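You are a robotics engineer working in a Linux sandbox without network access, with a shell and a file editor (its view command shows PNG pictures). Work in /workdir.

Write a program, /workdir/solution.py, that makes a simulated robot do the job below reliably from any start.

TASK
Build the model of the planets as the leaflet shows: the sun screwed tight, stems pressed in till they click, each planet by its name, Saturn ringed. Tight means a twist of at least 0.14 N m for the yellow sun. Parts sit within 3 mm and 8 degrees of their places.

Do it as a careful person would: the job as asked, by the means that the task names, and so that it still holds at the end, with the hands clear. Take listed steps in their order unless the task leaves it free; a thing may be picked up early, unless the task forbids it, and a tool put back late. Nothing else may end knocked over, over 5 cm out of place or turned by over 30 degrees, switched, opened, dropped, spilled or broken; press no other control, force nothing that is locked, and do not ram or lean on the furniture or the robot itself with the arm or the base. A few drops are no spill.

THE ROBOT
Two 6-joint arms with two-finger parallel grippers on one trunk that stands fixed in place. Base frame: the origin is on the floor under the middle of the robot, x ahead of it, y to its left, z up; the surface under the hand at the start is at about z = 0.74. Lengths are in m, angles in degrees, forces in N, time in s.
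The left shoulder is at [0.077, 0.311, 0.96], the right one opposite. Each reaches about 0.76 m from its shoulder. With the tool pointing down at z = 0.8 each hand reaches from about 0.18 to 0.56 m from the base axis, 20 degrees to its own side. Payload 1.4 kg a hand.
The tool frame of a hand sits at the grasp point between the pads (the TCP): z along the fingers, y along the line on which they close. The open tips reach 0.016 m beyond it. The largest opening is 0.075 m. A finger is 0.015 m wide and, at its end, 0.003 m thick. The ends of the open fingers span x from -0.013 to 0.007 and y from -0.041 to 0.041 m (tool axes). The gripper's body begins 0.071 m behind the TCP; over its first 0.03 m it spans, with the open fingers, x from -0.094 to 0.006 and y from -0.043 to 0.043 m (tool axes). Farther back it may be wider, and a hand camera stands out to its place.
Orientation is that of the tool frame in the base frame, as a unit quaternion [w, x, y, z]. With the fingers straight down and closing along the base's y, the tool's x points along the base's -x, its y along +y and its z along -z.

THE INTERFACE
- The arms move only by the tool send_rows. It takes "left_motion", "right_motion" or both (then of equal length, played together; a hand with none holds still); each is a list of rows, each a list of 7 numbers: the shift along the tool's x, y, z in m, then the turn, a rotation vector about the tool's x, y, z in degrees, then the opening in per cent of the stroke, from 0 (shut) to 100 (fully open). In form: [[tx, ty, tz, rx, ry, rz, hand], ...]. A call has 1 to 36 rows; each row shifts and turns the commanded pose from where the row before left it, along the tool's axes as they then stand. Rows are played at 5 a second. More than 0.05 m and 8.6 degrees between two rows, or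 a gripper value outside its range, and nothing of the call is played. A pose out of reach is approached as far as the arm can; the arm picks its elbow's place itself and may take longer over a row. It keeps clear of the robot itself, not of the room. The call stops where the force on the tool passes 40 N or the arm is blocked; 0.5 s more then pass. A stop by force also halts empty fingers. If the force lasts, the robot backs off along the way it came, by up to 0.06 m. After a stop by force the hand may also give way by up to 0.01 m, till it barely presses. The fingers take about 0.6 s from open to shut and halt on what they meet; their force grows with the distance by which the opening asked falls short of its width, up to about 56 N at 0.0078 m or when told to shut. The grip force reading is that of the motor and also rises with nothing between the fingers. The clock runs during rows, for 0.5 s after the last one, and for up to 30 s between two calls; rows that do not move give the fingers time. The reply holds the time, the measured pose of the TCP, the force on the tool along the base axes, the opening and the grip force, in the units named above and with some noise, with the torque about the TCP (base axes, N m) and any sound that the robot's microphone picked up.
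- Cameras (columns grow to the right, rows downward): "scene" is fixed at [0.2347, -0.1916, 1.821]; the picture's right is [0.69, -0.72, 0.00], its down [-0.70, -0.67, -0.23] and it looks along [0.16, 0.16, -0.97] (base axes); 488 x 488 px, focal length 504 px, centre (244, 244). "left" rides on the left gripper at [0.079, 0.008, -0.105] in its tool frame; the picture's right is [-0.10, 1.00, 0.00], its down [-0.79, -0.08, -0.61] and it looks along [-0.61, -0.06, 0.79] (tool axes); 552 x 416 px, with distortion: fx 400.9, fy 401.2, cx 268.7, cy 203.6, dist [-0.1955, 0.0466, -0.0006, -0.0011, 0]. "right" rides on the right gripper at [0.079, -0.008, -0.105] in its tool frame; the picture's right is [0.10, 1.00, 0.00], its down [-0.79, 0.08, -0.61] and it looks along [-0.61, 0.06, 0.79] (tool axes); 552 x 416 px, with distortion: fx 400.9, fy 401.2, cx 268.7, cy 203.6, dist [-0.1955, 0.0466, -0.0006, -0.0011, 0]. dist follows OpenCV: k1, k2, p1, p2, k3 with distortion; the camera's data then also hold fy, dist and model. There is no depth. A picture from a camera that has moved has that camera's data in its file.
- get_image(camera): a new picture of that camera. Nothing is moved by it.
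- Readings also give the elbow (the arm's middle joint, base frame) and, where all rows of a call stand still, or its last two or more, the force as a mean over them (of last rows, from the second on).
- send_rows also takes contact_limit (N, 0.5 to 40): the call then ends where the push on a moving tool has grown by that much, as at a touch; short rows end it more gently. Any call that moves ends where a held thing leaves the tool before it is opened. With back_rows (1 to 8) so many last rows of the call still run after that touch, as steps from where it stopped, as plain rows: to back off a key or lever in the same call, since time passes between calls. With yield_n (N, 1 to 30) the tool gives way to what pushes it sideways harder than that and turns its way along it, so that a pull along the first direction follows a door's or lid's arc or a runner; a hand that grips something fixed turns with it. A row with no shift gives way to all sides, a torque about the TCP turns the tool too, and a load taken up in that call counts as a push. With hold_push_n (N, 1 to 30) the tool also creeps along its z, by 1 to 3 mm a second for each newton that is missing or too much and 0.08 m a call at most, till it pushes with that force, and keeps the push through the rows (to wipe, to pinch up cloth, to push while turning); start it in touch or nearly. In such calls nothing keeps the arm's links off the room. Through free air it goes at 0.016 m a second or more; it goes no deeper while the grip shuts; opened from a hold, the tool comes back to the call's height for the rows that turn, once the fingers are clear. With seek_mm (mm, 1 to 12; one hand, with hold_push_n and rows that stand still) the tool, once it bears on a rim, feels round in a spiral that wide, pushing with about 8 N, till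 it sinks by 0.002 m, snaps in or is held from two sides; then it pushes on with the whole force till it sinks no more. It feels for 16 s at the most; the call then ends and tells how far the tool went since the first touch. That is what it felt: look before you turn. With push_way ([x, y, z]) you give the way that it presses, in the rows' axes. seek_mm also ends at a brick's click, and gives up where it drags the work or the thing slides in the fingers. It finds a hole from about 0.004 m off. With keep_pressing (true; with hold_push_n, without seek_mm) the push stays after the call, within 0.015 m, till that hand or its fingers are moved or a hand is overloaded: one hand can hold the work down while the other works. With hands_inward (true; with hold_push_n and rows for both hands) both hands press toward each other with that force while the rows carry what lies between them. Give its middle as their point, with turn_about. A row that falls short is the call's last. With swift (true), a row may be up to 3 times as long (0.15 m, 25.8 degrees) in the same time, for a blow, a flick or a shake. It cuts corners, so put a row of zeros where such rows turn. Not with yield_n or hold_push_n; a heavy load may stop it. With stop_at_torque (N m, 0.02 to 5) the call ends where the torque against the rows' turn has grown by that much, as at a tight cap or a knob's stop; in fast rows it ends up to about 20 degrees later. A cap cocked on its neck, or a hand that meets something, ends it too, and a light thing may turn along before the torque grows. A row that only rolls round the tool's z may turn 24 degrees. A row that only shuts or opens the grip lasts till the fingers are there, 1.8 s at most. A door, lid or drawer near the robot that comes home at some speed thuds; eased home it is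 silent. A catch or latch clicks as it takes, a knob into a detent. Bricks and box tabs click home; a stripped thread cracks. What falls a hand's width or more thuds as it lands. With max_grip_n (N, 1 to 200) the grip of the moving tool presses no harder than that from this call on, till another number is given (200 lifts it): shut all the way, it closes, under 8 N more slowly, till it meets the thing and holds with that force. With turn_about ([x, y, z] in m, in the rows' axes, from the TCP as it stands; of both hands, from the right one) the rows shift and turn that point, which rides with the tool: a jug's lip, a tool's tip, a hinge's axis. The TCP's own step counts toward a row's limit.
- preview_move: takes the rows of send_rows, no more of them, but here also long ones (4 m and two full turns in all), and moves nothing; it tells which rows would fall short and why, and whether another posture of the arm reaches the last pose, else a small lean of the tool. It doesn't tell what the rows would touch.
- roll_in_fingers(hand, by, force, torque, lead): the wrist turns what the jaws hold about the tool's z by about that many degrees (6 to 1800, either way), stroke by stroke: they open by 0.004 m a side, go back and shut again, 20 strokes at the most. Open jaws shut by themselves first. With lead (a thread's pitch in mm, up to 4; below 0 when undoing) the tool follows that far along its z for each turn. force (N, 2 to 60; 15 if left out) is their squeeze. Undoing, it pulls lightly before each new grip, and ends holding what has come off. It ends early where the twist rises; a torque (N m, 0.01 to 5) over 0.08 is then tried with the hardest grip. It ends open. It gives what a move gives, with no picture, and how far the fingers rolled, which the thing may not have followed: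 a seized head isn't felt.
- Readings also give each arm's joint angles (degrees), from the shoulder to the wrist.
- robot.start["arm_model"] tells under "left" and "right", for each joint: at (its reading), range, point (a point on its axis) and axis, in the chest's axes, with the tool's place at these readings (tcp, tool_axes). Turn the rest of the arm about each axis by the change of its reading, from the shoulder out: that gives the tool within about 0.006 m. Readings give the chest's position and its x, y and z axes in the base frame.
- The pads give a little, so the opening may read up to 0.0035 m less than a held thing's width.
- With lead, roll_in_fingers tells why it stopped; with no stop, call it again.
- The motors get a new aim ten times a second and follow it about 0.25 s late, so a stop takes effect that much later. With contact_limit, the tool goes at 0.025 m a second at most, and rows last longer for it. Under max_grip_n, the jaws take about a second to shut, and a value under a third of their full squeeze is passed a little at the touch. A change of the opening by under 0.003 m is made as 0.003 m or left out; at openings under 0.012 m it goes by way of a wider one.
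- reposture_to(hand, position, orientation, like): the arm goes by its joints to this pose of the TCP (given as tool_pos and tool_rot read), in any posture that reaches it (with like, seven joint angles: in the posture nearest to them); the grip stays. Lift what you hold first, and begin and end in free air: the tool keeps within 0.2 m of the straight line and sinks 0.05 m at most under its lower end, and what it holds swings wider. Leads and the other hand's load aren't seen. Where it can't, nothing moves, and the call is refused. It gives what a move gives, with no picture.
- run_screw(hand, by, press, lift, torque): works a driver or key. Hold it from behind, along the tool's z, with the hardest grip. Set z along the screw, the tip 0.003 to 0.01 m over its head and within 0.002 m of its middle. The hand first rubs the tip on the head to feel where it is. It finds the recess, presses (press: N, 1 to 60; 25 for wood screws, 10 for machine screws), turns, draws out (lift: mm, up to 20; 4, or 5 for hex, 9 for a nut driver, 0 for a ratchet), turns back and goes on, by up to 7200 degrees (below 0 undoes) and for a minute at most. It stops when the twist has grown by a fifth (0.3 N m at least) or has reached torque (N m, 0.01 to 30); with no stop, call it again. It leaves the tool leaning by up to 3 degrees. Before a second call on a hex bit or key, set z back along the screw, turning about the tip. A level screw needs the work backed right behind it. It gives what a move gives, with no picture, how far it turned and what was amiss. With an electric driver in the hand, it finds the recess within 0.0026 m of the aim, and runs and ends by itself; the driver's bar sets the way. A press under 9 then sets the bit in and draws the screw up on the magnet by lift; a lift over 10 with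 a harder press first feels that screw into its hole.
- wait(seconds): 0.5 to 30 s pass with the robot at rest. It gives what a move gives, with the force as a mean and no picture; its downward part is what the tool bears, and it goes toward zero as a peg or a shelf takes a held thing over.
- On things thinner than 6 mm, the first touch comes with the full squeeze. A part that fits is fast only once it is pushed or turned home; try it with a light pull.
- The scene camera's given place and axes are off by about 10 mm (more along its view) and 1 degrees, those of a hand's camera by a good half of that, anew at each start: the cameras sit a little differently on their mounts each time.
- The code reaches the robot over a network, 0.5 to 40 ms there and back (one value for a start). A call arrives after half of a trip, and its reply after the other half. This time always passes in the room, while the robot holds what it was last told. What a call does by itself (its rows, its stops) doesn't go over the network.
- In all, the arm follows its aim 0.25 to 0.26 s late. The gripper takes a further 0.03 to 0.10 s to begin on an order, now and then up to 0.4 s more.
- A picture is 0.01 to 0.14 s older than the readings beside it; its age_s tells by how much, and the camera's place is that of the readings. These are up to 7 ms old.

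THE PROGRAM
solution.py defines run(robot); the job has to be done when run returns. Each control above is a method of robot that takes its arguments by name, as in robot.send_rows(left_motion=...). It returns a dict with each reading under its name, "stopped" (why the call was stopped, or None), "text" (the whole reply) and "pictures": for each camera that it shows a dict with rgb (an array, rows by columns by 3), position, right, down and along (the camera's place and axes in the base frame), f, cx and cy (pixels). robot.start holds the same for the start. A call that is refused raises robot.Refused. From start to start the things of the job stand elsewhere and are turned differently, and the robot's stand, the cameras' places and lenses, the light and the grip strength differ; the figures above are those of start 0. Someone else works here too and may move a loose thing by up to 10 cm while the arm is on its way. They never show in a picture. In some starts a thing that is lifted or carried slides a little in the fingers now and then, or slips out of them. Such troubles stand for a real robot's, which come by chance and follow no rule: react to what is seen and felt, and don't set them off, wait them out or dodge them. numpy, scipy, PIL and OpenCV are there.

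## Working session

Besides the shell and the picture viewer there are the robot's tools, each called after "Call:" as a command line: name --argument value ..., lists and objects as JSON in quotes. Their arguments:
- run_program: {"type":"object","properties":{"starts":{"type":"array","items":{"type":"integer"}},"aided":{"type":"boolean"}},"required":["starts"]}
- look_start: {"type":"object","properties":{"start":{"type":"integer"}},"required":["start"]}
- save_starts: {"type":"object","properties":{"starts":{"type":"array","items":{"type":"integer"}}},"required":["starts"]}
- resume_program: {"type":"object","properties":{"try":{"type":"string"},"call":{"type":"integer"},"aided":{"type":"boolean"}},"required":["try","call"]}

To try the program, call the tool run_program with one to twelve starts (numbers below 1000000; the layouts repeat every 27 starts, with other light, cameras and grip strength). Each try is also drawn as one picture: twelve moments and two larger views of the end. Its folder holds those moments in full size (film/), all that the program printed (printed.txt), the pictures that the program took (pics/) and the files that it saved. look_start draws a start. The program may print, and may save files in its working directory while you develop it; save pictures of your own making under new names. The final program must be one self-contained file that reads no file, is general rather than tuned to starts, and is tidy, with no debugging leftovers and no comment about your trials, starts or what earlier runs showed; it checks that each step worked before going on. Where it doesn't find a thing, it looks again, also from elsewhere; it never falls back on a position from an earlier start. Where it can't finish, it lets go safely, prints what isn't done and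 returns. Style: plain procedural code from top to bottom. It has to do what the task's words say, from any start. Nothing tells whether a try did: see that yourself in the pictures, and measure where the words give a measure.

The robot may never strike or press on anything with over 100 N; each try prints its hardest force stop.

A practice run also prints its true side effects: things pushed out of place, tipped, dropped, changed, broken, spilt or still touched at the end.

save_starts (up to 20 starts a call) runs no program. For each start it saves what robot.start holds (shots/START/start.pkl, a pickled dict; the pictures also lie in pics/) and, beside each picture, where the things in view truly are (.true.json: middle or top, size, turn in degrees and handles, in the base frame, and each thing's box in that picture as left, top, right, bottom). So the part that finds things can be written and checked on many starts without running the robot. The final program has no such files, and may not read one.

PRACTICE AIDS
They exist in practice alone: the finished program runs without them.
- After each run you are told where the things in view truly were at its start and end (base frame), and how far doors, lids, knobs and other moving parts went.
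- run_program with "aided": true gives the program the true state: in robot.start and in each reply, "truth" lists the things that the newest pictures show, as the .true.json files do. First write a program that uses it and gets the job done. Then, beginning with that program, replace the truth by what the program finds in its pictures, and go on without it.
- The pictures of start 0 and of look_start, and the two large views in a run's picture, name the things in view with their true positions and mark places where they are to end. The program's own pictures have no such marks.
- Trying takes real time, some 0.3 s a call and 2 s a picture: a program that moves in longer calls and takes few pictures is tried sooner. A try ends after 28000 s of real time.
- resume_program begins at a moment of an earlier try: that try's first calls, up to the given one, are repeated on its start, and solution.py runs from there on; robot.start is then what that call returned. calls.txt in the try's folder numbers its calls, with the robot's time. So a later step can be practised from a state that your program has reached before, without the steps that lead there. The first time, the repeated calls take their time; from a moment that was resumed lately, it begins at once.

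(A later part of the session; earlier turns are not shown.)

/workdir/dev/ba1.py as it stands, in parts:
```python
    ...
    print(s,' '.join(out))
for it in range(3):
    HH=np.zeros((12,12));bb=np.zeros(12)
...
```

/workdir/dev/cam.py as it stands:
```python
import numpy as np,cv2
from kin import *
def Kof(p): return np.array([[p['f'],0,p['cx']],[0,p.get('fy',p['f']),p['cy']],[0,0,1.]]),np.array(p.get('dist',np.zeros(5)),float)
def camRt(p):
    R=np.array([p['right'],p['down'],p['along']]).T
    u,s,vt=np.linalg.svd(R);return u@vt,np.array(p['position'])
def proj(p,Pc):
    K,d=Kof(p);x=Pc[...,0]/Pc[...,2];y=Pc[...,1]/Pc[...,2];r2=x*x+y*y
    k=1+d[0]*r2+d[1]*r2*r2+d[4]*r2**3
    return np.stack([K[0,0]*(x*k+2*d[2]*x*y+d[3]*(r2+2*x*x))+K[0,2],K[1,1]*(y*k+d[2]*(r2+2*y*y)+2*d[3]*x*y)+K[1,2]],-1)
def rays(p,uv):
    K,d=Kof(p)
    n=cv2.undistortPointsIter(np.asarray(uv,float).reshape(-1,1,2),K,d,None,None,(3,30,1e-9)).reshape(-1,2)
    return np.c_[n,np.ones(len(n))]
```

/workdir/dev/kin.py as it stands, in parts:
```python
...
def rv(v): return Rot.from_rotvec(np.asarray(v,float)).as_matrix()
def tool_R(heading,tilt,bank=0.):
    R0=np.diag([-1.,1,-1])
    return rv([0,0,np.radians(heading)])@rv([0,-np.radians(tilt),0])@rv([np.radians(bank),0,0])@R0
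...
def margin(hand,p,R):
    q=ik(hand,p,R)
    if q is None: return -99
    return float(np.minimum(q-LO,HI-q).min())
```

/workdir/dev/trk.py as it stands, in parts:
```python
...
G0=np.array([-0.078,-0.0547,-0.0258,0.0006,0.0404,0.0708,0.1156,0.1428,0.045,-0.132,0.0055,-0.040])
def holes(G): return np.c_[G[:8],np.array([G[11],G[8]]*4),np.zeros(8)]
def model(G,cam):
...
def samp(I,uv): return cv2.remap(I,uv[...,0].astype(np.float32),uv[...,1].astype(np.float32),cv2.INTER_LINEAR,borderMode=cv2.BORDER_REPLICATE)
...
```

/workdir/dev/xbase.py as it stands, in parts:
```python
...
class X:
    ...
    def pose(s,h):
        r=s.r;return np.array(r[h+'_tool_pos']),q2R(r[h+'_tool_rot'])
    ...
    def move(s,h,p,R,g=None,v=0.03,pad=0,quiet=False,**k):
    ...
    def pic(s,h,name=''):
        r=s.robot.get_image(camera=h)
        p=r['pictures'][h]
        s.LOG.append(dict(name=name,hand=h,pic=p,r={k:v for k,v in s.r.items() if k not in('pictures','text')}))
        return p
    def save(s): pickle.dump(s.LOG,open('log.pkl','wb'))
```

```bash
cd /workdir/dev
sed -i 's/^G0=.*/G0=np.array([-0.078,-0.055,-0.026,0.0,0.040,0.070,0.115,0.142,0.045,-0.132,0.00575,-0.040])/' trk.py; sed -i 's/for it in range(3)/for it in range(0)/' ba1.py; python3 ba1.py >/dev/null
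cat > cal.py <<'E'
from trk import *
import pickle
from scipy.optimize import least_squares
np.set_printoptions(precision=2,suppress=True,linewidth=220)
A=pickle.load(open('/workdir/tmp/A.pkl','rb'))
def axes(m,q):
    R=np.eye(3);t=np.zeros(3);out=[]
    for a,p,q0,qq in zip(m['axis'],m['point'],m['at'],q):
        a=np.array(a);p=np.array(p)
        if np.any(a): out.append((R@a,R@p+t+[0,0,0.96]))
        Ri=rv(a*np.radians(qq-q0));t=t+R@(p-Ri@p);R=R@Ri
    return out
for s in (3,8,12,13):
  for mode in (0,1,2):
    D=[a for a in A if a['s']==s]
    prev={}
    for a in D:
        h=a['l']['hand'];q=np.array(a['l']['r'][h+'_joint angles']);a['ax']=axes(a['am'][h],q)
        a['dir']=np.sign(q-prev.get(h,q))[[0,1,3,4,5,6]];prev[h]=q
        a['tcp']=np.array(a['l']['r'][h+'_tool_pos']);ax=a['ax']
        M=[(1.4,(ax[1][1]+ax[2][1])/2,1),(1.2,(ax[2][1]+ax[3][1])/2,2),(0.4,ax[3][1],3),(0.9,ax[5][1]+0.04*q2R(a['l']['r'][h+'_tool_rot'])[:,2],5)]
        a['tau']=np.array([sum(m*9.8*np.cross(c-p,[0,0,-1])@u for m,c,k in M if k>=j) for j,(u,p) in enumerate(ax)])
    def f(x,show=False):
        out=[];E=[]
        for a in D:
            h=a['l']['hand'];y=x[4:28] if h=='left' else x[28:52]
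            dq=y[:6]+(mode>0)*y[12:18]*a['tau']+(mode>1)*y[18:24]*a['dir']
            R,t=camRt(a['l']['pic']);t=t+R@y[9:12];R=R@rv(y[6:9])
            for (u,p),d in list(zip(a['ax'],dq))[::-1]:
                Q=rv(u*d);R=Q@R;t=p+Q@(t-p)
            Rb=rv([0,0,x[3]])@a['Rb'];tb=a['tb']+x[:3]
            Rm=Rb@a['R'];tm=Rb@a['t']+tb
            w=Rot.from_matrix(Rm@R.T).as_rotvec();dp=tm+Rm[:,2]*0.13-t-R[:,2]*0.13
            out+=[w/0.003,dp/0.0007];E.append(np.r_[np.degrees(w),dp*1000])
        pr=np.r_[[0.04]*6,[0.01]*3,[0.004]*3,[0.003]*6,[0.003]*6]
        out.append(x/np.r_[[0.01,0.01,0.01,0.05],pr,pr])
        return np.array(E) if show else np.concatenate(out)
    r=least_squares(f,np.zeros(52),x_scale=0.01,max_nfev=6);x=r.x;E=f(x,True)
    print(s,mode,'rms L',E[:14].std(0),'R',E[14:].std(0),'board',x[:4]*1000)
    if mode>0:
      for y in (x[4:28],x[28:]): print('   dq',np.degrees(y[:6]),'mount',np.degrees(y[6:9]),y[9:12]*1000,'k',np.degrees(y[12:18]),'bl',np.degrees(y[18:]) if mode>1 else '')
E
python3 cal.py
```

```text
3 0 rms L [0.1  0.17 0.13 0.56 0.7  0.97] R [0.1  0.24 0.16 1.14 0.93 1.39] board [  5.15 -10.17   6.22 -32.25]
3 1 rms L [0.09 0.17 0.13 0.53 0.65 0.92] R [0.1  0.23 0.16 1.11 0.88 1.39] board [  3.79 -10.74   9.13 -33.88]
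   dq [ 1.72 -1.5   0.3  -2.28  0.34 -2.46] mount [-0.37 -0.23 -0.36] [6.88 0.44 3.54] k [ 0.    0.06  0.03  0.27  0.04 -0.  ] bl 
   dq [-1.58 -0.54  0.56  2.91  0.79  2.29] mount [-0.3  -0.05  0.17] [-0.23 -3.57  0.36] k [-0.    0.05 -0.17 -0.01  0.09 -0.  ] bl 
3 2 rms L [0.09 0.13 0.12 0.6  0.53 0.89] R [0.08 0.22 0.13 0.99 0.62 1.39] board [  4.41 -10.22  10.11 -32.1 ]
   dq [ 1.63 -1.42  0.16 -2.02  0.36 -2.43] mount [-0.37 -0.25 -0.37] [6.83 0.45 3.52] k [ 0.    0.05 -0.01  0.2  -0.01 -0.  ] bl [-0.06  0.02  0.01 -0.07 -0.05  0.01]
   dq [-1.57 -0.21  0.05  2.96  0.8   2.18] mount [-0.32 -0.04  0.19] [-0.36 -2.11 -0.49] k [ 0.    0.05 -0.13 -0.    0.06  0.  ] bl [-0.11  0.06  0.15  0.09 -0.09 -0.03]
8 0 rms L [0.12 0.15 0.15 0.35 0.69 0.63] R [0.13 0.15 0.22 1.81 0.79 0.53] board [ -7.71  -1.41   3.66 -10.78]
8 1 rms L [0.11 0.13 0.15 0.3  0.64 0.62] R [0.12 0.13 0.22 1.78 0.79 0.51] board [ -7.98  -1.15   3.59 -11.02]
   dq [ 0.12 -0.66  0.56  0.48 -0.26  0.57] mount [-0.2   0.01  0.23] [-4.83 -1.82 -5.09] k [ 0.    0.01  0.15  0.19  0.14 -0.  ] bl 
   dq [-0.55  1.39 -2.51  4.49  0.18 -1.58] mount [-0.18  0.06 -0.18] [  1.64  -7.6  -12.12] k [ 0.   -0.01  0.15  0.26  0.04 -0.  ] bl 
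8 2 rms L [0.08 0.1  0.1  0.34 0.38 0.58] R [0.12 0.12 0.14 1.51 0.66 0.46] board [ -7.51  -1.09   3.82 -12.46]
   dq [ 0.07 -0.78  0.74  0.65 -0.26  0.45] mount [-0.17 -0.01  0.21] [-4.78 -2.01 -4.9 ] k [-0.    0.03  0.06  0.1   0.06 -0.  ] bl [-0.1  -0.    0.07  0.   -0.11  0.01]
   dq [-0.54  1.73 -1.9   4.01  0.16 -1.49] mount [-0.18  0.05 -0.19] [  1.67  -5.51 -14.15] k [-0.   -0.02  0.09  0.22  0.01 -0.  ] bl [-0.14 -0.03 -0.01  0.13 -0.15 -0.03]
12 0 rms L [0.18 0.21 0.13 0.76 1.16 1.16] R [0.21 0.11 0.18 0.85 0.84 1.27] board [-7.12  0.16  3.12  6.97]
12 1 rms L [0.17 0.19 0.13 0.58 1.04 1.13] R [0.19 0.11 0.18 0.78 0.84 1.25] board [-7.64  0.45  3.    7.55]
   dq [-0.67 -0.23 -0.29  1.57 -0.04  3.09] mount [-0.57  0.45  0.04] [ 1.46  0.43 -2.74] k [-0.    0.01  0.27  0.39  0.05  0.  ] bl 
   dq [-0.27  0.14 -0.36  1.27 -0.17  1.96] mount [-0.53  0.17 -0.14] [ 7.58 -2.34  6.15] k [-0.    0.01  0.22  0.16  0.18  0.  ] bl 
12 2 rms L [0.15 0.18 0.11 0.48 0.69 1.11] R [0.16 0.1  0.11 0.53 0.37 1.24] board [-7.28  0.09  5.09  7.85]
   dq [-0.64 -0.45 -0.16  2.07 -0.06  3.13] mount [-0.56  0.49  0.06] [ 1.48  0.52 -2.82] k [0.   0.03 0.13 0.11 0.07 0.  ] bl [-0.09  0.    0.03 -0.17 -0.04  0.03]
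   dq [-0.35  0.01 -0.43  1.58 -0.18  1.89] mount [-0.55  0.16 -0.13] [ 7.5  -1.92  5.67] k [-0.    0.02  0.18  0.12  0.1   0.  ] bl [-0.15  0.01  0.05 -0.01 -0.1  -0.07]
13 0 rms L [0.1  0.12 0.2  1.13 0.88 1.16] R [0.09 0.13 0.16 0.67 0.83 0.56] board [-2.75  0.76  3.73  8.58]
13 1 rms L [0.1  0.12 0.19 1.12 0.82 1.07] R [0.08 0.15 0.16 0.51 0.71 0.44] board [-3.75  0.57  4.8   7.74]
   dq [ 0.23 -0.05  0.85  1.97  2.06  1.65] mount [ 0.06  0.41 -0.02] [ 3.08  0.29 10.05] k [ 0.    0.04 -0.26  0.14  0.05 -0.  ] bl 
   dq [-0.07 -0.44 -0.29  0.31 -0.51 -1.05] mount [-0.22  0.05 -0.08] [ 0.84 -4.89  4.79] k [ 0.    0.04  0.19  0.23 -0.08 -0.  ] bl 
13 2 rms L [0.08 0.11 0.13 0.85 0.64 0.86] R [0.09 0.13 0.09 0.51 0.36 0.39] board [-3.43  0.86  7.37  8.33]
   dq [0.2  0.37 0.41 1.8  2.12 1.69] mount [ 0.04  0.36 -0.04] [3.03 2.63 7.35] k [-0.    0.01 -0.16  0.16  0.02 -0.  ] bl [-0.13 -0.08 -0.22 -0.06 -0.08 -0.11]
   dq [-0.05 -0.67 -0.52  0.64 -0.49 -1.04] mount [-0.22  0.05 -0.08] [ 0.71 -4.03  3.99] k [-0.    0.06  0.17  0.12 -0.05 -0.  ] bl [-0.14 -0.04  0.01 -0.06 -0.01 -0.05]
```

```bash
cd /workdir/dev; cat > cal2.py <<'E'
exec(open('cal.py').read().split('for s in (3,8')[0])
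for s in (3,8,12,13):
  for h in ('left','right'):
   for mode in ('','b','r','l','brl','br','s','bk'):
    D=[a for a in A if a['s']==s and a['l']['hand']==h]
    prev={}
    for a in D:
        q=np.array(a['l']['r'][h+'_joint angles']);a['ax']=axes(a['am'][h],q)
        a['dir']=np.sign(q-prev.get(h,q))[[0,1,3,4,5,6]];prev[h]=q
        a['tcp']=np.array(a['l']['r'][h+'_tool_pos'])
    def f(x,show=False):
        out=[];E=[]
        for a in D:
            y=x[4:];ax=a['ax']
            dq=y[:6]+('k' in mode)*y[21:27]*a['dir']
            R,t=camRt(a['l']['pic']);t=t+R@y[9:12];R=R@rv(y[6:9])
            if 'l' in mode: t=t+y[18]*(ax[2][1]-ax[1][1])/.26+y[19]*(ax[3][1]-ax[2][1])/.25+y[20]*ax[1][0]
            for (u,p),d in list(zip(ax,dq))[::-1]:
                if 's' in mode: p=a['tcp']
                Q=rv(u*d);R=Q@R;t=p+Q@(t-p)
            if 'b' in mode or 's' in mode: t=t+y[12:15]
            if 'r' in mode: Q=rv(y[15:18]);R=Q@R;t=ax[0][1]+Q@(t-ax[0][1])
            Rb=rv([0,0,x[3]])@a['Rb'];tb=a['tb']+x[:3]
            Rm=Rb@a['R'];tm=Rb@a['t']+tb
            w=Rot.from_matrix(Rm@R.T).as_rotvec();dp=tm+Rm[:,2]*0.13-t-R[:,2]*0.13
            out+=[w/0.002,dp/0.0005];E.append(np.r_[np.degrees(w),dp*1000])
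        out.append(x/np.r_[[0.0004,0.0004,0.001,0.006],[0.04]*6,[0.01]*3,[0.01]*3,[0.02]*3,[0.01]*3,[0.005]*3,[0.003]*6])
        return np.array(E) if show else np.concatenate(out)
    x=np.zeros(31)
    for it in range(2):
        r=f(x);J=np.array([(f(1e-6*e+x)-r)/1e-6 for e in np.eye(31)]).T;x-=np.linalg.lstsq(J,r,rcond=None)[0]
    E=f(x,True);y=x[4:]
    print(s,h[0],f'{mode:4s}',np.sqrt((E[:,:3]**2).mean()).round(3),np.sqrt((E[:,3:]**2).mean()).round(2),*([np.degrees(y[:6]),y[9:12]*1000,y[12:15]*1000,np.degrees(y[15:18]),y[18:21]*1000] if mode in('b','brl') else []))
E
python3 cal2.py | awk '{printf "%s%s", $0, (NF>6 ? "\n" : " | ")}'
```

```text
3 l      0.142 1.16 | 3 l b    0.138 0.75 [-0.14 -0.39  0.47 -2.83  0.35 -2.18] [ 7.31 -0.29  4.67] [-12.45  -3.64  -3.77] [0. 0. 0.] [0. 0. 0.]
3 l r    0.139 1.1 | 3 l l    0.135 0.86 | 3 l brl  0.132 0.48 [-0.18 -0.14 -0.07 -2.58 -0.2  -2.13] [7.15 0.05 4.11] [-10.02  -2.12  -4.7 ] [ 0.55 -0.2   0.01] [ 0.02 -2.61 -1.6 ]
3 l br   0.134 0.54 | 3 l s    0.135 1.23 | 3 l bk   0.118 0.69 | 3 r      0.177 1.2 | 3 r b    0.176 1.16 [ 0.4   0.46 -0.5   2.72  0.81  2.35] [-0.12 -3.26  0.44] [ 8.26 -5.59 -7.19] [0. 0. 0.] [0. 0. 0.]
3 r r    0.167 1.04 | 3 r l    0.177 1.2 | 3 r brl  0.166 0.88 [ 0.5  -1.87 -0.68  4.57  0.29  2.69] [-0.62 -3.24 -1.39] [ 11.35  -0.16 -24.42] [-0.97  0.21  0.03] [ 4.33 -4.05 -4.18]
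3 r br   0.167 1.01 | 3 r s    0.176 1.37 | 3 r bk   0.16 1.04 | 8 l      0.142 0.78 | 8 l b    0.141 0.58 [-0.43 -0.4   1.25  0.35 -0.25  0.49] [-5.31 -1.59 -5.3 ] [ 5.56 -2.45 -3.02] [0. 0. 0.] [0. 0. 0.]
8 l r    0.12 0.71 | 8 l l    0.141 0.69 | 8 l brl  0.12 0.46 [-0.39 -0.95  1.06  0.5  -0.59  0.51] [-5.34 -0.84 -7.07] [ 9.25 -3.02 -5.62] [0.62 0.39 0.02] [-0.45 -3.98 -0.49]
8 l br   0.122 0.54 | 8 l s    0.14 0.93 | 8 l bk   0.097 0.44 | 8 r      0.168 1.31 | 8 r b    0.168 1.18 [ 0.04  1.16 -1.85  4.76  0.18 -1.58] [  1.65  -6.73 -13.17] [12.19 -2.52 -6.42] [0. 0. 0.] [0. 0. 0.]
8 r r    0.17 1.29 | 8 r l    0.166 1.24 | 8 r brl  0.166 0.82 [ 0.3   2.24 -1.26  3.    0.25 -1.2 ] [  1.25  -5.89 -17.08] [22.27  6.56  7.55] [0.03 0.09 0.02] [-11.27  -5.95  -1.84]
8 r br   0.172 1.15 | 8 r s    0.166 1.96 | 8 r bk   0.13 1.0 | 12 l      0.176 1.19 | 12 l b    0.178 1.03 [-0.24  0.06  0.76  1.51 -0.04  3.19] [ 1.63  0.65 -2.8 ] [ 8.79  2.81 -2.41] [0. 0. 0.] [0. 0. 0.]
12 l r    0.16 1.01 | 12 l l    0.168 1.12 | 12 l brl  0.16 0.7 [-0.22 -0.28  1.07  1.41 -0.61  3.18] [ 1.17  1.93 -5.74] [15.53  2.   -4.8 ] [ 0.62 -0.2   0.01] [-2.19 -4.01 -1.25]
12 l br   0.162 0.8 | 12 l s    0.164 1.72 | 12 l bk   0.158 0.8 | 12 r      0.172 1.09 | 12 r b    0.171 1.0 [-0.63  0.24  0.46  1.49 -0.17  1.77] [ 8.17 -1.96  5.88] [ 5.11  1.79 -4.3 ] [0. 0. 0.] [0. 0. 0.]
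12 r r    0.151 0.84 | 12 r l    0.172 1.04 | 12 r brl  0.142 0.68 [-0.32 -0.7   0.6   1.57 -0.78  2.07] [ 8.56 -0.08  2.84] [ 9.44  4.29 -7.96] [-1.01  0.09 -0.02] [-1.5  -2.99 -2.22]
12 r br   0.15 0.71 | 12 r s    0.171 1.28 | 12 r bk   0.129 0.82 | 13 l      0.146 1.09 | 13 l b    0.147 1.06 [ 0.62  0.44 -0.61  2.09  2.07  1.69] [3.29 0.44 9.97] [ 6.4   2.2  -5.08] [0. 0. 0.] [0. 0. 0.]
13 l r    0.127 1.0 | 13 l l    0.144 1.06 | 13 l brl  0.127 0.69 [ 0.52 -0.33 -0.82  2.96  1.54  1.71] [3.3  4.53 3.35] [ 15.87  -4.86 -18.7 ] [ 0.5  -0.36 -0.03] [-1.24 -7.59 -1.72]
13 l br   0.129 0.96 | 13 l s    0.143 1.36 | 13 l bk   0.112 0.79 | 13 r      0.134 0.72 | 13 r b    0.135 0.68 [-0.52  0.2   0.53  0.01 -0.53 -1.13] [ 0.86 -5.22  5.56] [ 1.41  1.98 -2.14] [0. 0. 0.] [0. 0. 0.]
13 r r    0.125 0.67 | 13 r l    0.127 0.62 | 13 r brl  0.123 0.52 [-0.56  0.05  0.38  0.35 -0.75 -1.17] [ 1.16 -4.07  3.31] [ 5.1   1.11 -7.92] [-0.23 -0.16 -0.03] [ 0.81 -2.88  2.07]
13 r br   0.125 0.61 | 13 r s    0.125 0.95 | 13 r bk   0.109 0.5 | 
```

```bash
cd /workdir/dev; cat > cal3.py <<'E'
from trk import *
import pickle
np.set_printoptions(precision=3,suppress=True,linewidth=220)
A=pickle.load(open('/workdir/tmp/A.pkl','rb'));G=G0
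for s in (3,8,12,13):
  for h in ('left','right'):
    HH=np.zeros((6,6));bb=np.zeros(6);r0=[]
    for a in A:
        if a['s']!=s or a['l']['hand']!=h: continue
        P=model(G,a['t'])[0][a['ok']];k=a['K'][a['ok']]
        def f(x):
            p=dict(a['l']['pic']);p['f']*=1+x[6];p['fy']*=1+x[6]+x[11];p['cx']+=100*x[7];p['cy']+=100*x[8];p['dist']=p['dist']+[x[9],x[10],0,0,0]
            return ((proj(p,(P-a['t']-x[3:6])@(rv(x[:3])@a['R']))-a['q'][a['ok']])*a['n'][a['ok']]).sum(1)
        r=f(np.zeros(12));J=np.array([(f(1e-6*e)-r)/1e-6 for e in np.eye(12)]).T;w=1/(1+(r/.5)**2)*np.where(k==0,1,.3)
        H=J.T@(J*w[:,None]);b=J.T@(w*r);S=H[6:,:6]@np.linalg.inv(H[:6,:6])
        HH+=H[6:,6:]-S@H[:6,6:];bb+=b[6:]-S@b[:6]
    print(s,h,-np.linalg.solve(HH,bb)*100,np.sqrt(np.diag(np.linalg.inv(HH)))*15,p['f'] if 0 else '',a['l']['pic']['age_s'])
E
python3 cal3.py
```

```text
3 left [-0.472 -1.026 -3.603 -0.161 -0.024  0.163] [0.078 0.26  0.496 0.089 0.135 0.052]  0.045
3 right [-0.937 -1.477 -6.106 -0.009 -0.058  0.132] [0.072 0.239 0.453 0.072 0.098 0.095]  0.045
8 left [-0.957 -1.012 -1.744  0.004 -0.029 -0.206] [0.105 0.295 0.454 0.097 0.13  0.067]  0.045
8 right [-0.468 -1.916 -1.173 -0.925  0.844  0.05 ] [0.079 0.284 0.527 0.099 0.158 0.081]  0.045
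12 left [-0.581 -0.827 -4.214 -0.344  0.167  0.202] [0.068 0.231 0.473 0.074 0.105 0.046]  0.045
12 right [-0.989 -0.795 -4.742 -0.406  0.622  0.184] [0.073 0.228 0.475 0.084 0.114 0.053]  0.045
13 left [-0.421 -0.312 -4.546 -0.265  0.116  0.216] [0.092 0.305 0.486 0.082 0.075 0.077]  0.045
13 right [-0.759 -0.498 -1.504  0.035 -0.234 -0.109] [0.1   0.297 0.473 0.103 0.153 0.048]  0.045
```

```bash
cd /workdir/dev
cat > ../tmp/t.py <<'E'
import sys;sys.path.insert(0,'/workdir/dev')
from trk import *
import pickle
rows=[]
for s,h in ((3,'left'),(8,'right')):
    L={l['name']:l for l in pickle.load(open(f'/workdir/runs/007_start{s}/log.pkl','rb')) if l['hand']==h}
    t=[]
    for g in ('g100','g30','g0'):
        p=L[g]['pic'];im=p['rgb'][:,:,::-1].copy();r=L[g]['r']
        R,tc=camRt(p);Rt=q2R(r[h+'_tool_rot']);pt=np.array(r[h+'_tool_pos']);gap=r[h+'_finger_gap'];print(gap,Rt.T@(tc-pt),(Rt.T@R).round(3).tolist())
        x0=135 if g=='g100' else 205;w=270 if g=='g100' else 130
        c=cv2.resize(im[130:270,x0:x0+w],None,fx=3,fy=3,interpolation=cv2.INTER_CUBIC)
        c=np.uint8(255*(c/255.)**0.6)
        for sg in (1,-1):
            for P,col in(([0,sg*gap/2,0],(0,0,255)),([0.007,sg*gap/2,0.016],(0,255,0)),([-0.013,sg*gap/2,0.016],(255,0,0)),([0,sg*gap/2,0.016],(0,255,255))):
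                u=proj(p,(pt+Rt@P-tc)@R);cv2.circle(c,tuple(np.int32((u-[x0,130]+.5)*3)),3,col,-1)
        t.append(c)
    rows.append(np.hstack(t))
cv2.imwrite('/workdir/tmp/a.png',np.vstack(rows))
E
python3 ../tmp/t.py
```

```text
0.075 [ 0.07889102  0.00673892 -0.1038476 ] [[-0.097, -0.787, -0.609], [0.995, -0.077, -0.059], [0.0, -0.612, 0.791]]
0.023 [ 0.07867056  0.00668755 -0.10391785] [[-0.098, -0.787, -0.609], [0.995, -0.078, -0.059], [-0.001, -0.612, 0.791]]
0.0 [ 0.07867056  0.00668755 -0.10391785] [[-0.098, -0.787, -0.609], [0.995, -0.079, -0.059], [-0.002, -0.612, 0.791]]
0.0751 [ 0.07959501 -0.00778838 -0.10479664] [[0.097, -0.787, -0.61], [0.995, 0.075, 0.061], [-0.002, -0.613, 0.79]]
0.0229 [ 0.07970469 -0.00788852 -0.10473703] [[0.097, -0.786, -0.61], [0.995, 0.075, 0.061], [-0.002, -0.613, 0.79]]
0.0 [ 0.07960633 -0.00737931 -0.10495403] [[0.097, -0.787, -0.61], [0.995, 0.076, 0.06], [-0.001, -0.613, 0.79]]
```

View /workdir/tmp/a.png

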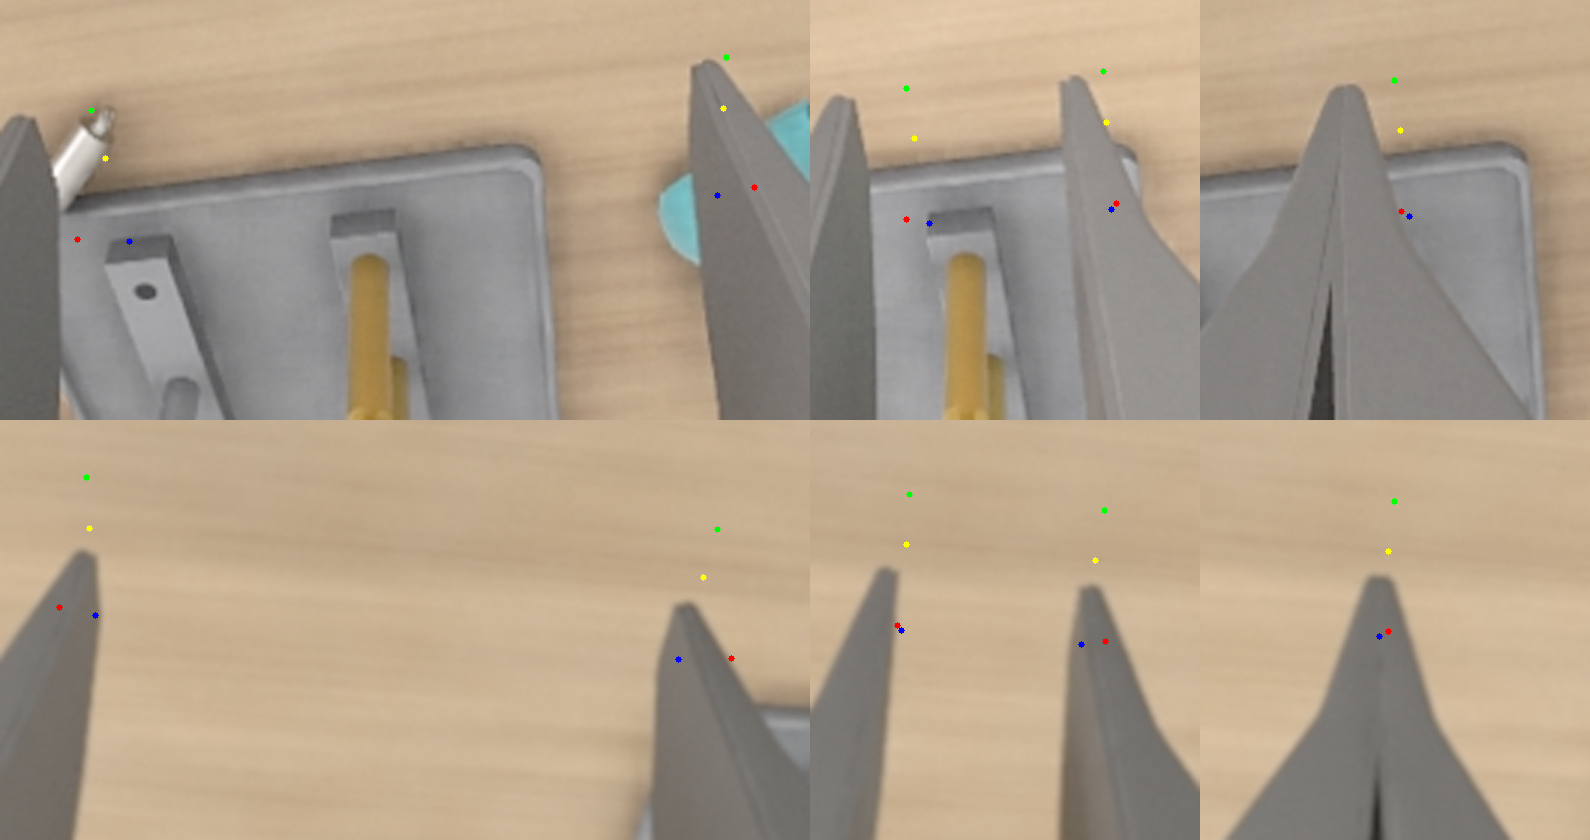

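```bash
cd /workdir; python3 - <<'E'
import pickle,json,numpy as np
z=set();c=[]
for s in range(40):
    d=pickle.load(open(f'shots/{s}/start.pkl','rb'));c.append(np.r_[d['chest position'],d['arm_model']['left']['point'][0]])
    for t in json.load(open(f'shots/{s}/pics/000_scene.true.json'))['things']:
        if t['name']=='planet board': z.add(tuple(t['foot_top_z']))
print(z,np.min(c,0),np.max(c,0))
E
cat > solution.py <<'E'
import sys;sys.path.insert(0,'/workdir/dev')
from xbase import *
def run(robot):
    x=X(robot)
    def look(h,tgt,hd,tilt,dist,name,bank=0,up=0):
        R=tool_R(hd,tilt,bank);al=R@rv([0,np.radians(up),0])@np.array([-0.61,0,0.79])
        p=np.array(tgt)-al*dist-R@[0.079,0,-0.105]
        if margin(h,p,R)<1 or p[2]<0.763: print('skip',name,p);return
        x.move(h,p,R,pad=1,quiet=True);x.pic(h,name)
    x.move('left',[0.26,0.3,0.85],tool_R(29,0),quiet=True)
    look('left',(0.24,0.297,0.746),29,20,0.115,'loose',up=22)
    look('left',(0.24,0.297,0.746),29,38,0.085,'loose2',up=22)
    x.move('left',[0.36,0.36,0.86],tool_R(0,30),quiet=True)
    look('left',(0.48,0.365,0.785),0,42,0.17,'rack',up=0)
    x.move('left',[0.45,0.36,0.9],tool_R(0,30),quiet=True)
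    x.move('left',[0.6,0.38,0.9],tool_R(20,35),quiet=True)
    look('left',(0.632,0.38,0.755),-20,25,0.2,'ring',up=15)
    x.move('left',[0.5,0.3,0.92],tool_R(0,20),quiet=True)
    x.move('left',[0.33,0.12,0.88],tool_R(0,0),30,quiet=True)
    x.move('right',[0.33,-0.15,0.9],tool_R(90,50),quiet=True)
    x.pic('right','side')
    x.move('right',[0.33,-0.05,0.86],tool_R(90,50),quiet=True);x.pic('right','side2')
    x.move('left',[0.33,0.12,0.88],tool_R(-90,0),30,quiet=True);x.pic('right','front')
    x.move('right',[0.3,-0.3,0.9],tool_R(0,0),0,quiet=True)
    h='right';R=tool_R(0,0)
    x.move(h,[0.3,-0.3,0.78],R)
    r=x.move(h,[0.3,-0.3,0.72],R,v=0.005,contact_limit=5);print(r['text'].split('left_tool_pos')[0])
    for i in range(2): x.move(h,x.cmd[h][0],R)
    x.move(h,x.cmd[h][0]+[0,0,0.04],R)
    x.move(h,x.cmd[h][0]+[0,0,-0.035],R)
    r=x.rows(h,[[0,0,0,0,0,0,0]]*15,hold_push_n=10);print(r['text'].split('left_tool_pos')[0],r['right_tool_pos'],r['right_ft_force']);x.cmd[h]=x.pose(h)
    x.move(h,x.cmd[h][0],R)
    x.move(h,x.cmd[h][0]+[0,0,0.04],R)
    p=x.cmd[h][0]
    for k in range(4): x.move(h,p+[0,0,-0.05-0.01*k],R,v=0.01)
    x.move(h,p+[0,0,0.04],R)
    x.save()
E
```

```text
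{(0.74, 0.801)} [-2.000e-04 -2.000e-04  9.598e-01  6.000e-02  3.000e-01 -4.090e-02] [ 3.000e-04  2.000e-04  9.603e-01  6.000e-02  3.000e-01 -4.090e-02]
```

Call:
run_program --starts '[12]'

```text
start 12: the program ran to its end; ended at 47 s after 33 calls; force stops 1, the hardest at 43 N; side effects: none; picture: runs/008_start12/film.png
truly, at the start (base frame, m): planet board middle [0.439, 0.068, 0.77], turned 163.0 degrees; grey planet middle [0.496, -0.262, 0.754], turned -92.0 degrees; cream planet middle [0.433, -0.18, 0.757], turned -92.0 degrees; blue planet middle [0.564, -0.264, 0.757], turned -92.0 degrees; red planet middle [0.498, -0.182, 0.755], turned -92.0 degrees; orange planet middle [0.638, -0.187, 0.766], turned -92.0 degrees; planet ring middle [0.632, 0.41, 0.755], turned -90.0 degrees; beige planet middle [0.635, -0.267, 0.762], turned -92.0 degrees; teal planet middle [0.431, -0.26, 0.76], turned -92.0 degrees; purple planet middle [0.566, -0.184, 0.759], turned -92.0 degrees; short silver stem middle [0.24, 0.297, 0.746], turned 119.0 degrees; long gold stem middle [0.435, 0.4, 0.786], turned -90.0 degrees; short silver stem middle [0.48, 0.33, 0.771], turned -90.0 degrees; long gold stem middle [0.48, 0.4, 0.786], turned -90.0 degrees; short silver stem middle [0.525, 0.33, 0.771], turned -90.0 degrees; long gold stem middle [0.525, 0.4, 0.786], turned -90.0 degrees
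truly, at the end (base frame, m): planet board middle [0.439, 0.068, 0.77], turned 163.0 degrees; grey planet middle [0.496, -0.262, 0.754], turned -92.0 degrees; cream planet middle [0.433, -0.18, 0.757], turned -92.0 degrees; blue planet middle [0.564, -0.264, 0.757], turned -92.0 degrees; red planet middle [0.498, -0.182, 0.755], turned -92.0 degrees; orange planet middle [0.638, -0.187, 0.766], turned -92.0 degrees; planet ring middle [0.633, 0.41, 0.755], turned -90.0 degrees; beige planet middle [0.635, -0.267, 0.762], turned -92.0 degrees; teal planet middle [0.431, -0.26, 0.76], turned -92.0 degrees; purple planet middle [0.566, -0.184, 0.759], turned -92.0 degrees; short silver stem middle [0.24, 0.297, 0.746], turned 119.0 degrees; long gold stem middle [0.443, 0.407, 0.787], turned -100.0 degrees; short silver stem middle [0.481, 0.331, 0.771], turned -90.0 degrees; long gold stem middle [0.482, 0.4, 0.786], turned -90.0 degrees; short silver stem middle [0.526, 0.33, 0.771], turned -90.0 degrees; long gold stem middle [0.527, 0.4, 0.786], turned -90.0 degrees
skip loose2 [0.2912 0.3254 0.7622]
move right [ 0.3  -0.3   0.78] err [1.9 1.8 2.4] [ 0.1 -0.5  0.1] None 30.5 [-1.7, 1.4, 2.3] [0.05, 0.06, -0.08] 0.0 39.6 []
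move right [ 0.3  -0.3   0.72] err [ 1.6  1.4 35.5] [ 0.1 -0.3  0. ] stopped in row 8 (right hand): the force on the tool changed by as much as was asked; the commanded pose now lies on the row's line, as far along as the tool got 32.7 [1.7, 1.2, 0.7] [-0.04, 0.04, 0.0] 0.0 38.6 []
t: 32.7

move right [ 0.3016 -0.2986  0.7555] err [-0.5  0.   0. ] [ 0.1 -0.2  0. ] None 33.6 [-2.2, -0.1, 1.5] [-0.01, -0.04, -0.01] 0.0 39.6 []
move right [ 0.3016 -0.2986  0.7555] err [-0.5  0.   0. ] [ 0.1 -0.3  0. ] None 34.5 [-1.5, 1.5, 1.0] [-0.01, -0.02, -0.03] 0.0 39.2 []
move right [ 0.3016 -0.2986  0.7955] err [-4.2  0.7 -2.2] [0.1 0.5 0.2] None 35.5 [-2.5, 0.0, -0.3] [0.01, -0.04, 0.08] 0.0 39.3 []
move right [ 0.3016 -0.2986  0.7605] err [-0.3  0.6  1. ] [ 0.1 -0.1  0.1] None 36.4 [0.6, 0.1, 0.8] [0.05, 0.05, 0.02] 0.0 39.0 []
t: 39.9
 [0.3011, -0.2985, 0.7547] [-2.4, -0.4, 13.4]
move right [ 0.3011 -0.2985  0.7547] err [0.2 0.  0. ] [0.  0.2 0.1] None 40.9 [1.1, 0.6, 12.5] [-0.01, 0.01, 0.05] 0.0 39.7 []
move right [ 0.3011 -0.2985  0.7947] err [ -4.6  -0.3 -15.9] [0.  0.6 0. ] None 41.8 [-0.5, 0.7, -1.8] [0.05, -0.04, 0.01] 0.0 39.9 []
move right [ 0.3011 -0.2985  0.7447] err [ 0.  -0.1  9. ] [0.  0.3 0. ] None 43.5 [-2.9, 0.2, 24.0] [0.07, -0.08, 0.01] 0.0 38.9 []
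move right [ 0.3011 -0.2985  0.7347] err [ 0.2 -0.4 18.3] [0.  1.1 0. ] None 44.4 [-1.9, 0.6, 30.0] [0.04, -0.17, -0.08] 0.0 39.0 []
move right [ 0.3011 -0.2985  0.7247] err [-2.  -0.1 25.1] [0.  2.2 0.1] None 45.4 [-2.8, -0.1, 40.7] [0.1, -0.21, -0.01] 0.0 38.5 []
move right [ 0.3011 -0.2985  0.7147] err [-5.   0.8 40.5] [0.1 3.2 0.2] stopped in row 2 (right hand): the force on the tool passed its limit at 43 N (the readings are from after the stop); the commanded pose is now the measured one 46.2 [-0.6, -0.1, 3.0] [0.02, 0.07, 0.01] 0.0 0.0 []
move right [ 0.3011 -0.2985  0.8347] err [-0.3 -0.6 -9.3] [ 0.  -0.2 -0.1] None 47.3 [4.5, 0.6, -1.2] [0.06, -0.02, 0.0] 0.0 0.1 []
```

```bash
cd /workdir; python3 -c "
import pickle,cv2,numpy as np,glob
L=pickle.load(open(sorted(glob.glob('runs/*_start12/log.pkl'))[-1],'rb'))
ims=[]
for l in L:
    im=l['pic']['rgb'][::-1,::-1,::-1].copy()
    if l['name'].startswith('loose'): im=cv2.resize(im[260:416,170:377],(552,416),interpolation=cv2.INTER_CUBIC)
    if l['name']=='side2': continue
    cv2.putText(im,l['name'],(3,14),0,0.5,(0,0,255),1);ims.append(im)
while len(ims)%3: ims.append(ims[0]*0)
cv2.imwrite('tmp/a.png',np.vstack([np.hstack(ims[i:i+3]) for i in range(0,len(ims),3)]))"
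```

```text
(no output)
```

View /workdir/tmp/a.png

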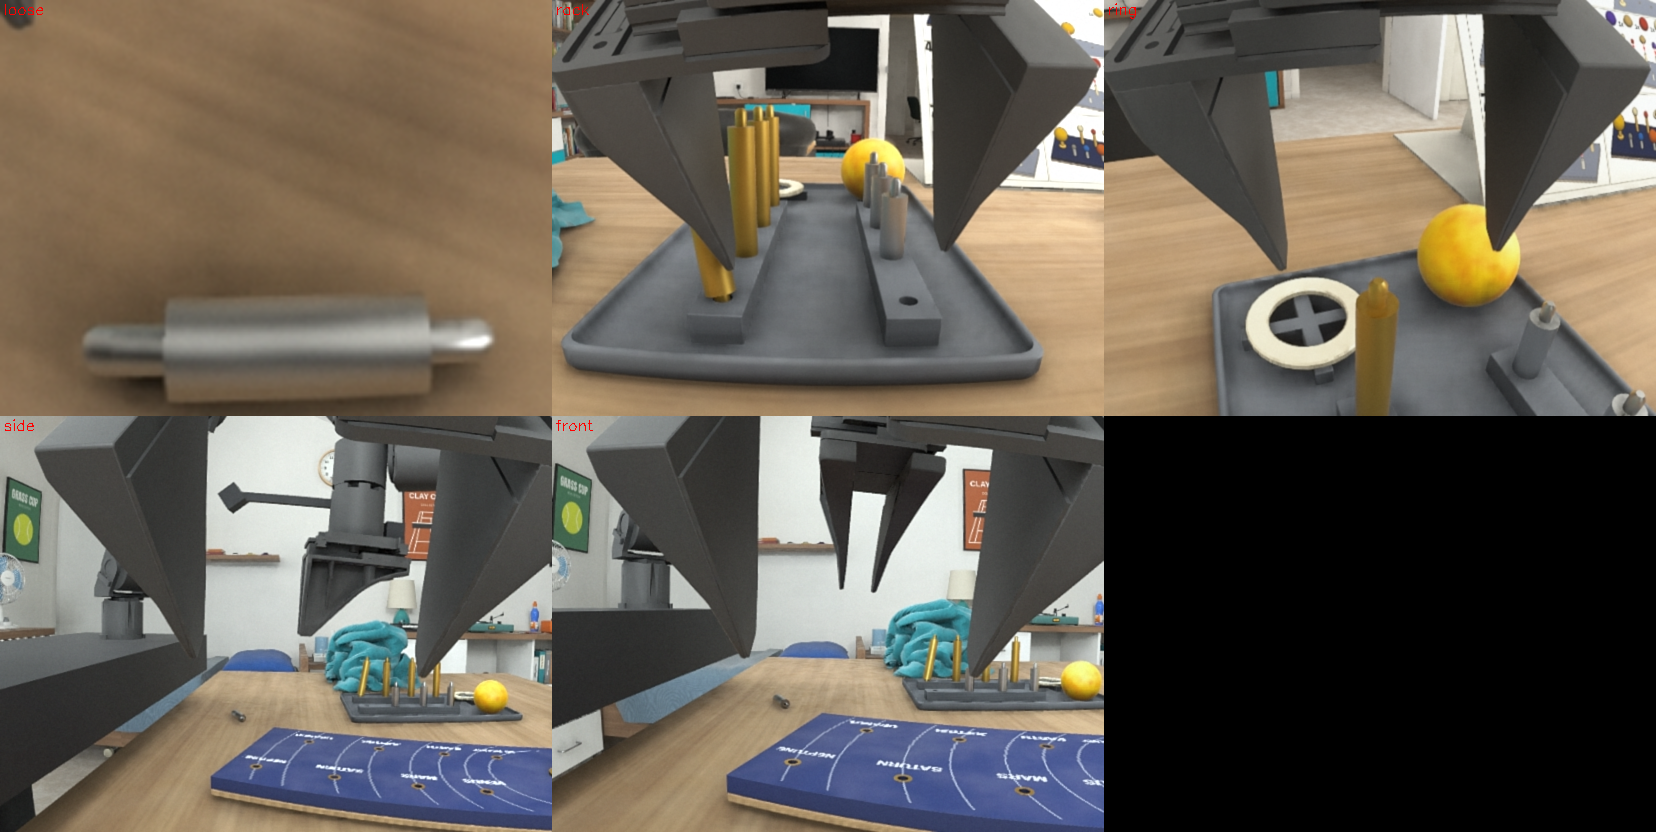

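```bash
cd /workdir
cat > tmp/t.py <<'E'
import sys;sys.path.insert(0,'/workdir/dev')
from trk import *
import pickle
L={l['name']:l for l in pickle.load(open('runs/008_start12/log.pkl','rb'))}
out=[]
for nm,a in (('side',0),('front',1)):
    l=L[nm];p=l['pic'];R,t=camRt(p);Rt=q2R(l['r']['left_tool_rot']);pt=np.array(l['r']['left_tool_pos'])
    X,Z=np.meshgrid(np.arange(0.14,-0.16,-0.0005) if a==0 else np.arange(0.1,-0.1,-0.0005),np.arange(-0.26,0.04,0.0005))
    P=np.stack([X,0*X,Z] if a==0 else [0*X,X,Z],-1)@Rt.T+pt
    im=samp(p['rgb'][:,:,::-1].copy(),proj(p,(P-t)@R));im=np.uint8(255*(im/255.)**0.6)
    im[::40,:]=im[::40,:]*[1,.6,.6];im[:,::40]=im[:,::40]*[1,.6,.6]
    cv2.circle(im,(280 if a==0 else 200,520),4,(0,0,255),-1)
    if a==0: cv2.circle(im,(280-158,520-210),4,(0,0,255),-1)
    out.append(im)
l=L['side'];p=l['pic'];R,t=camRt(p)
X,Z=np.meshgrid(np.arange(0.0,0.25,0.0005),np.arange(1.0,0.7,-0.0005))
im=samp(p['rgb'][:,:,::-1].copy(),proj(p,(np.stack([X,0*X+0.3,Z],-1)-t)@R));im=np.uint8(255*(im/255.)**0.6);im[::40,:]=im[::40,:]*[1,.6,.6];im[:,::40]=im[:,::40]*[1,.6,.6]
out.append(im[:600])
cv2.imwrite('tmp/a.png',np.hstack(out))
E
python3 tmp/t.py
```

```text
(no output)
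```

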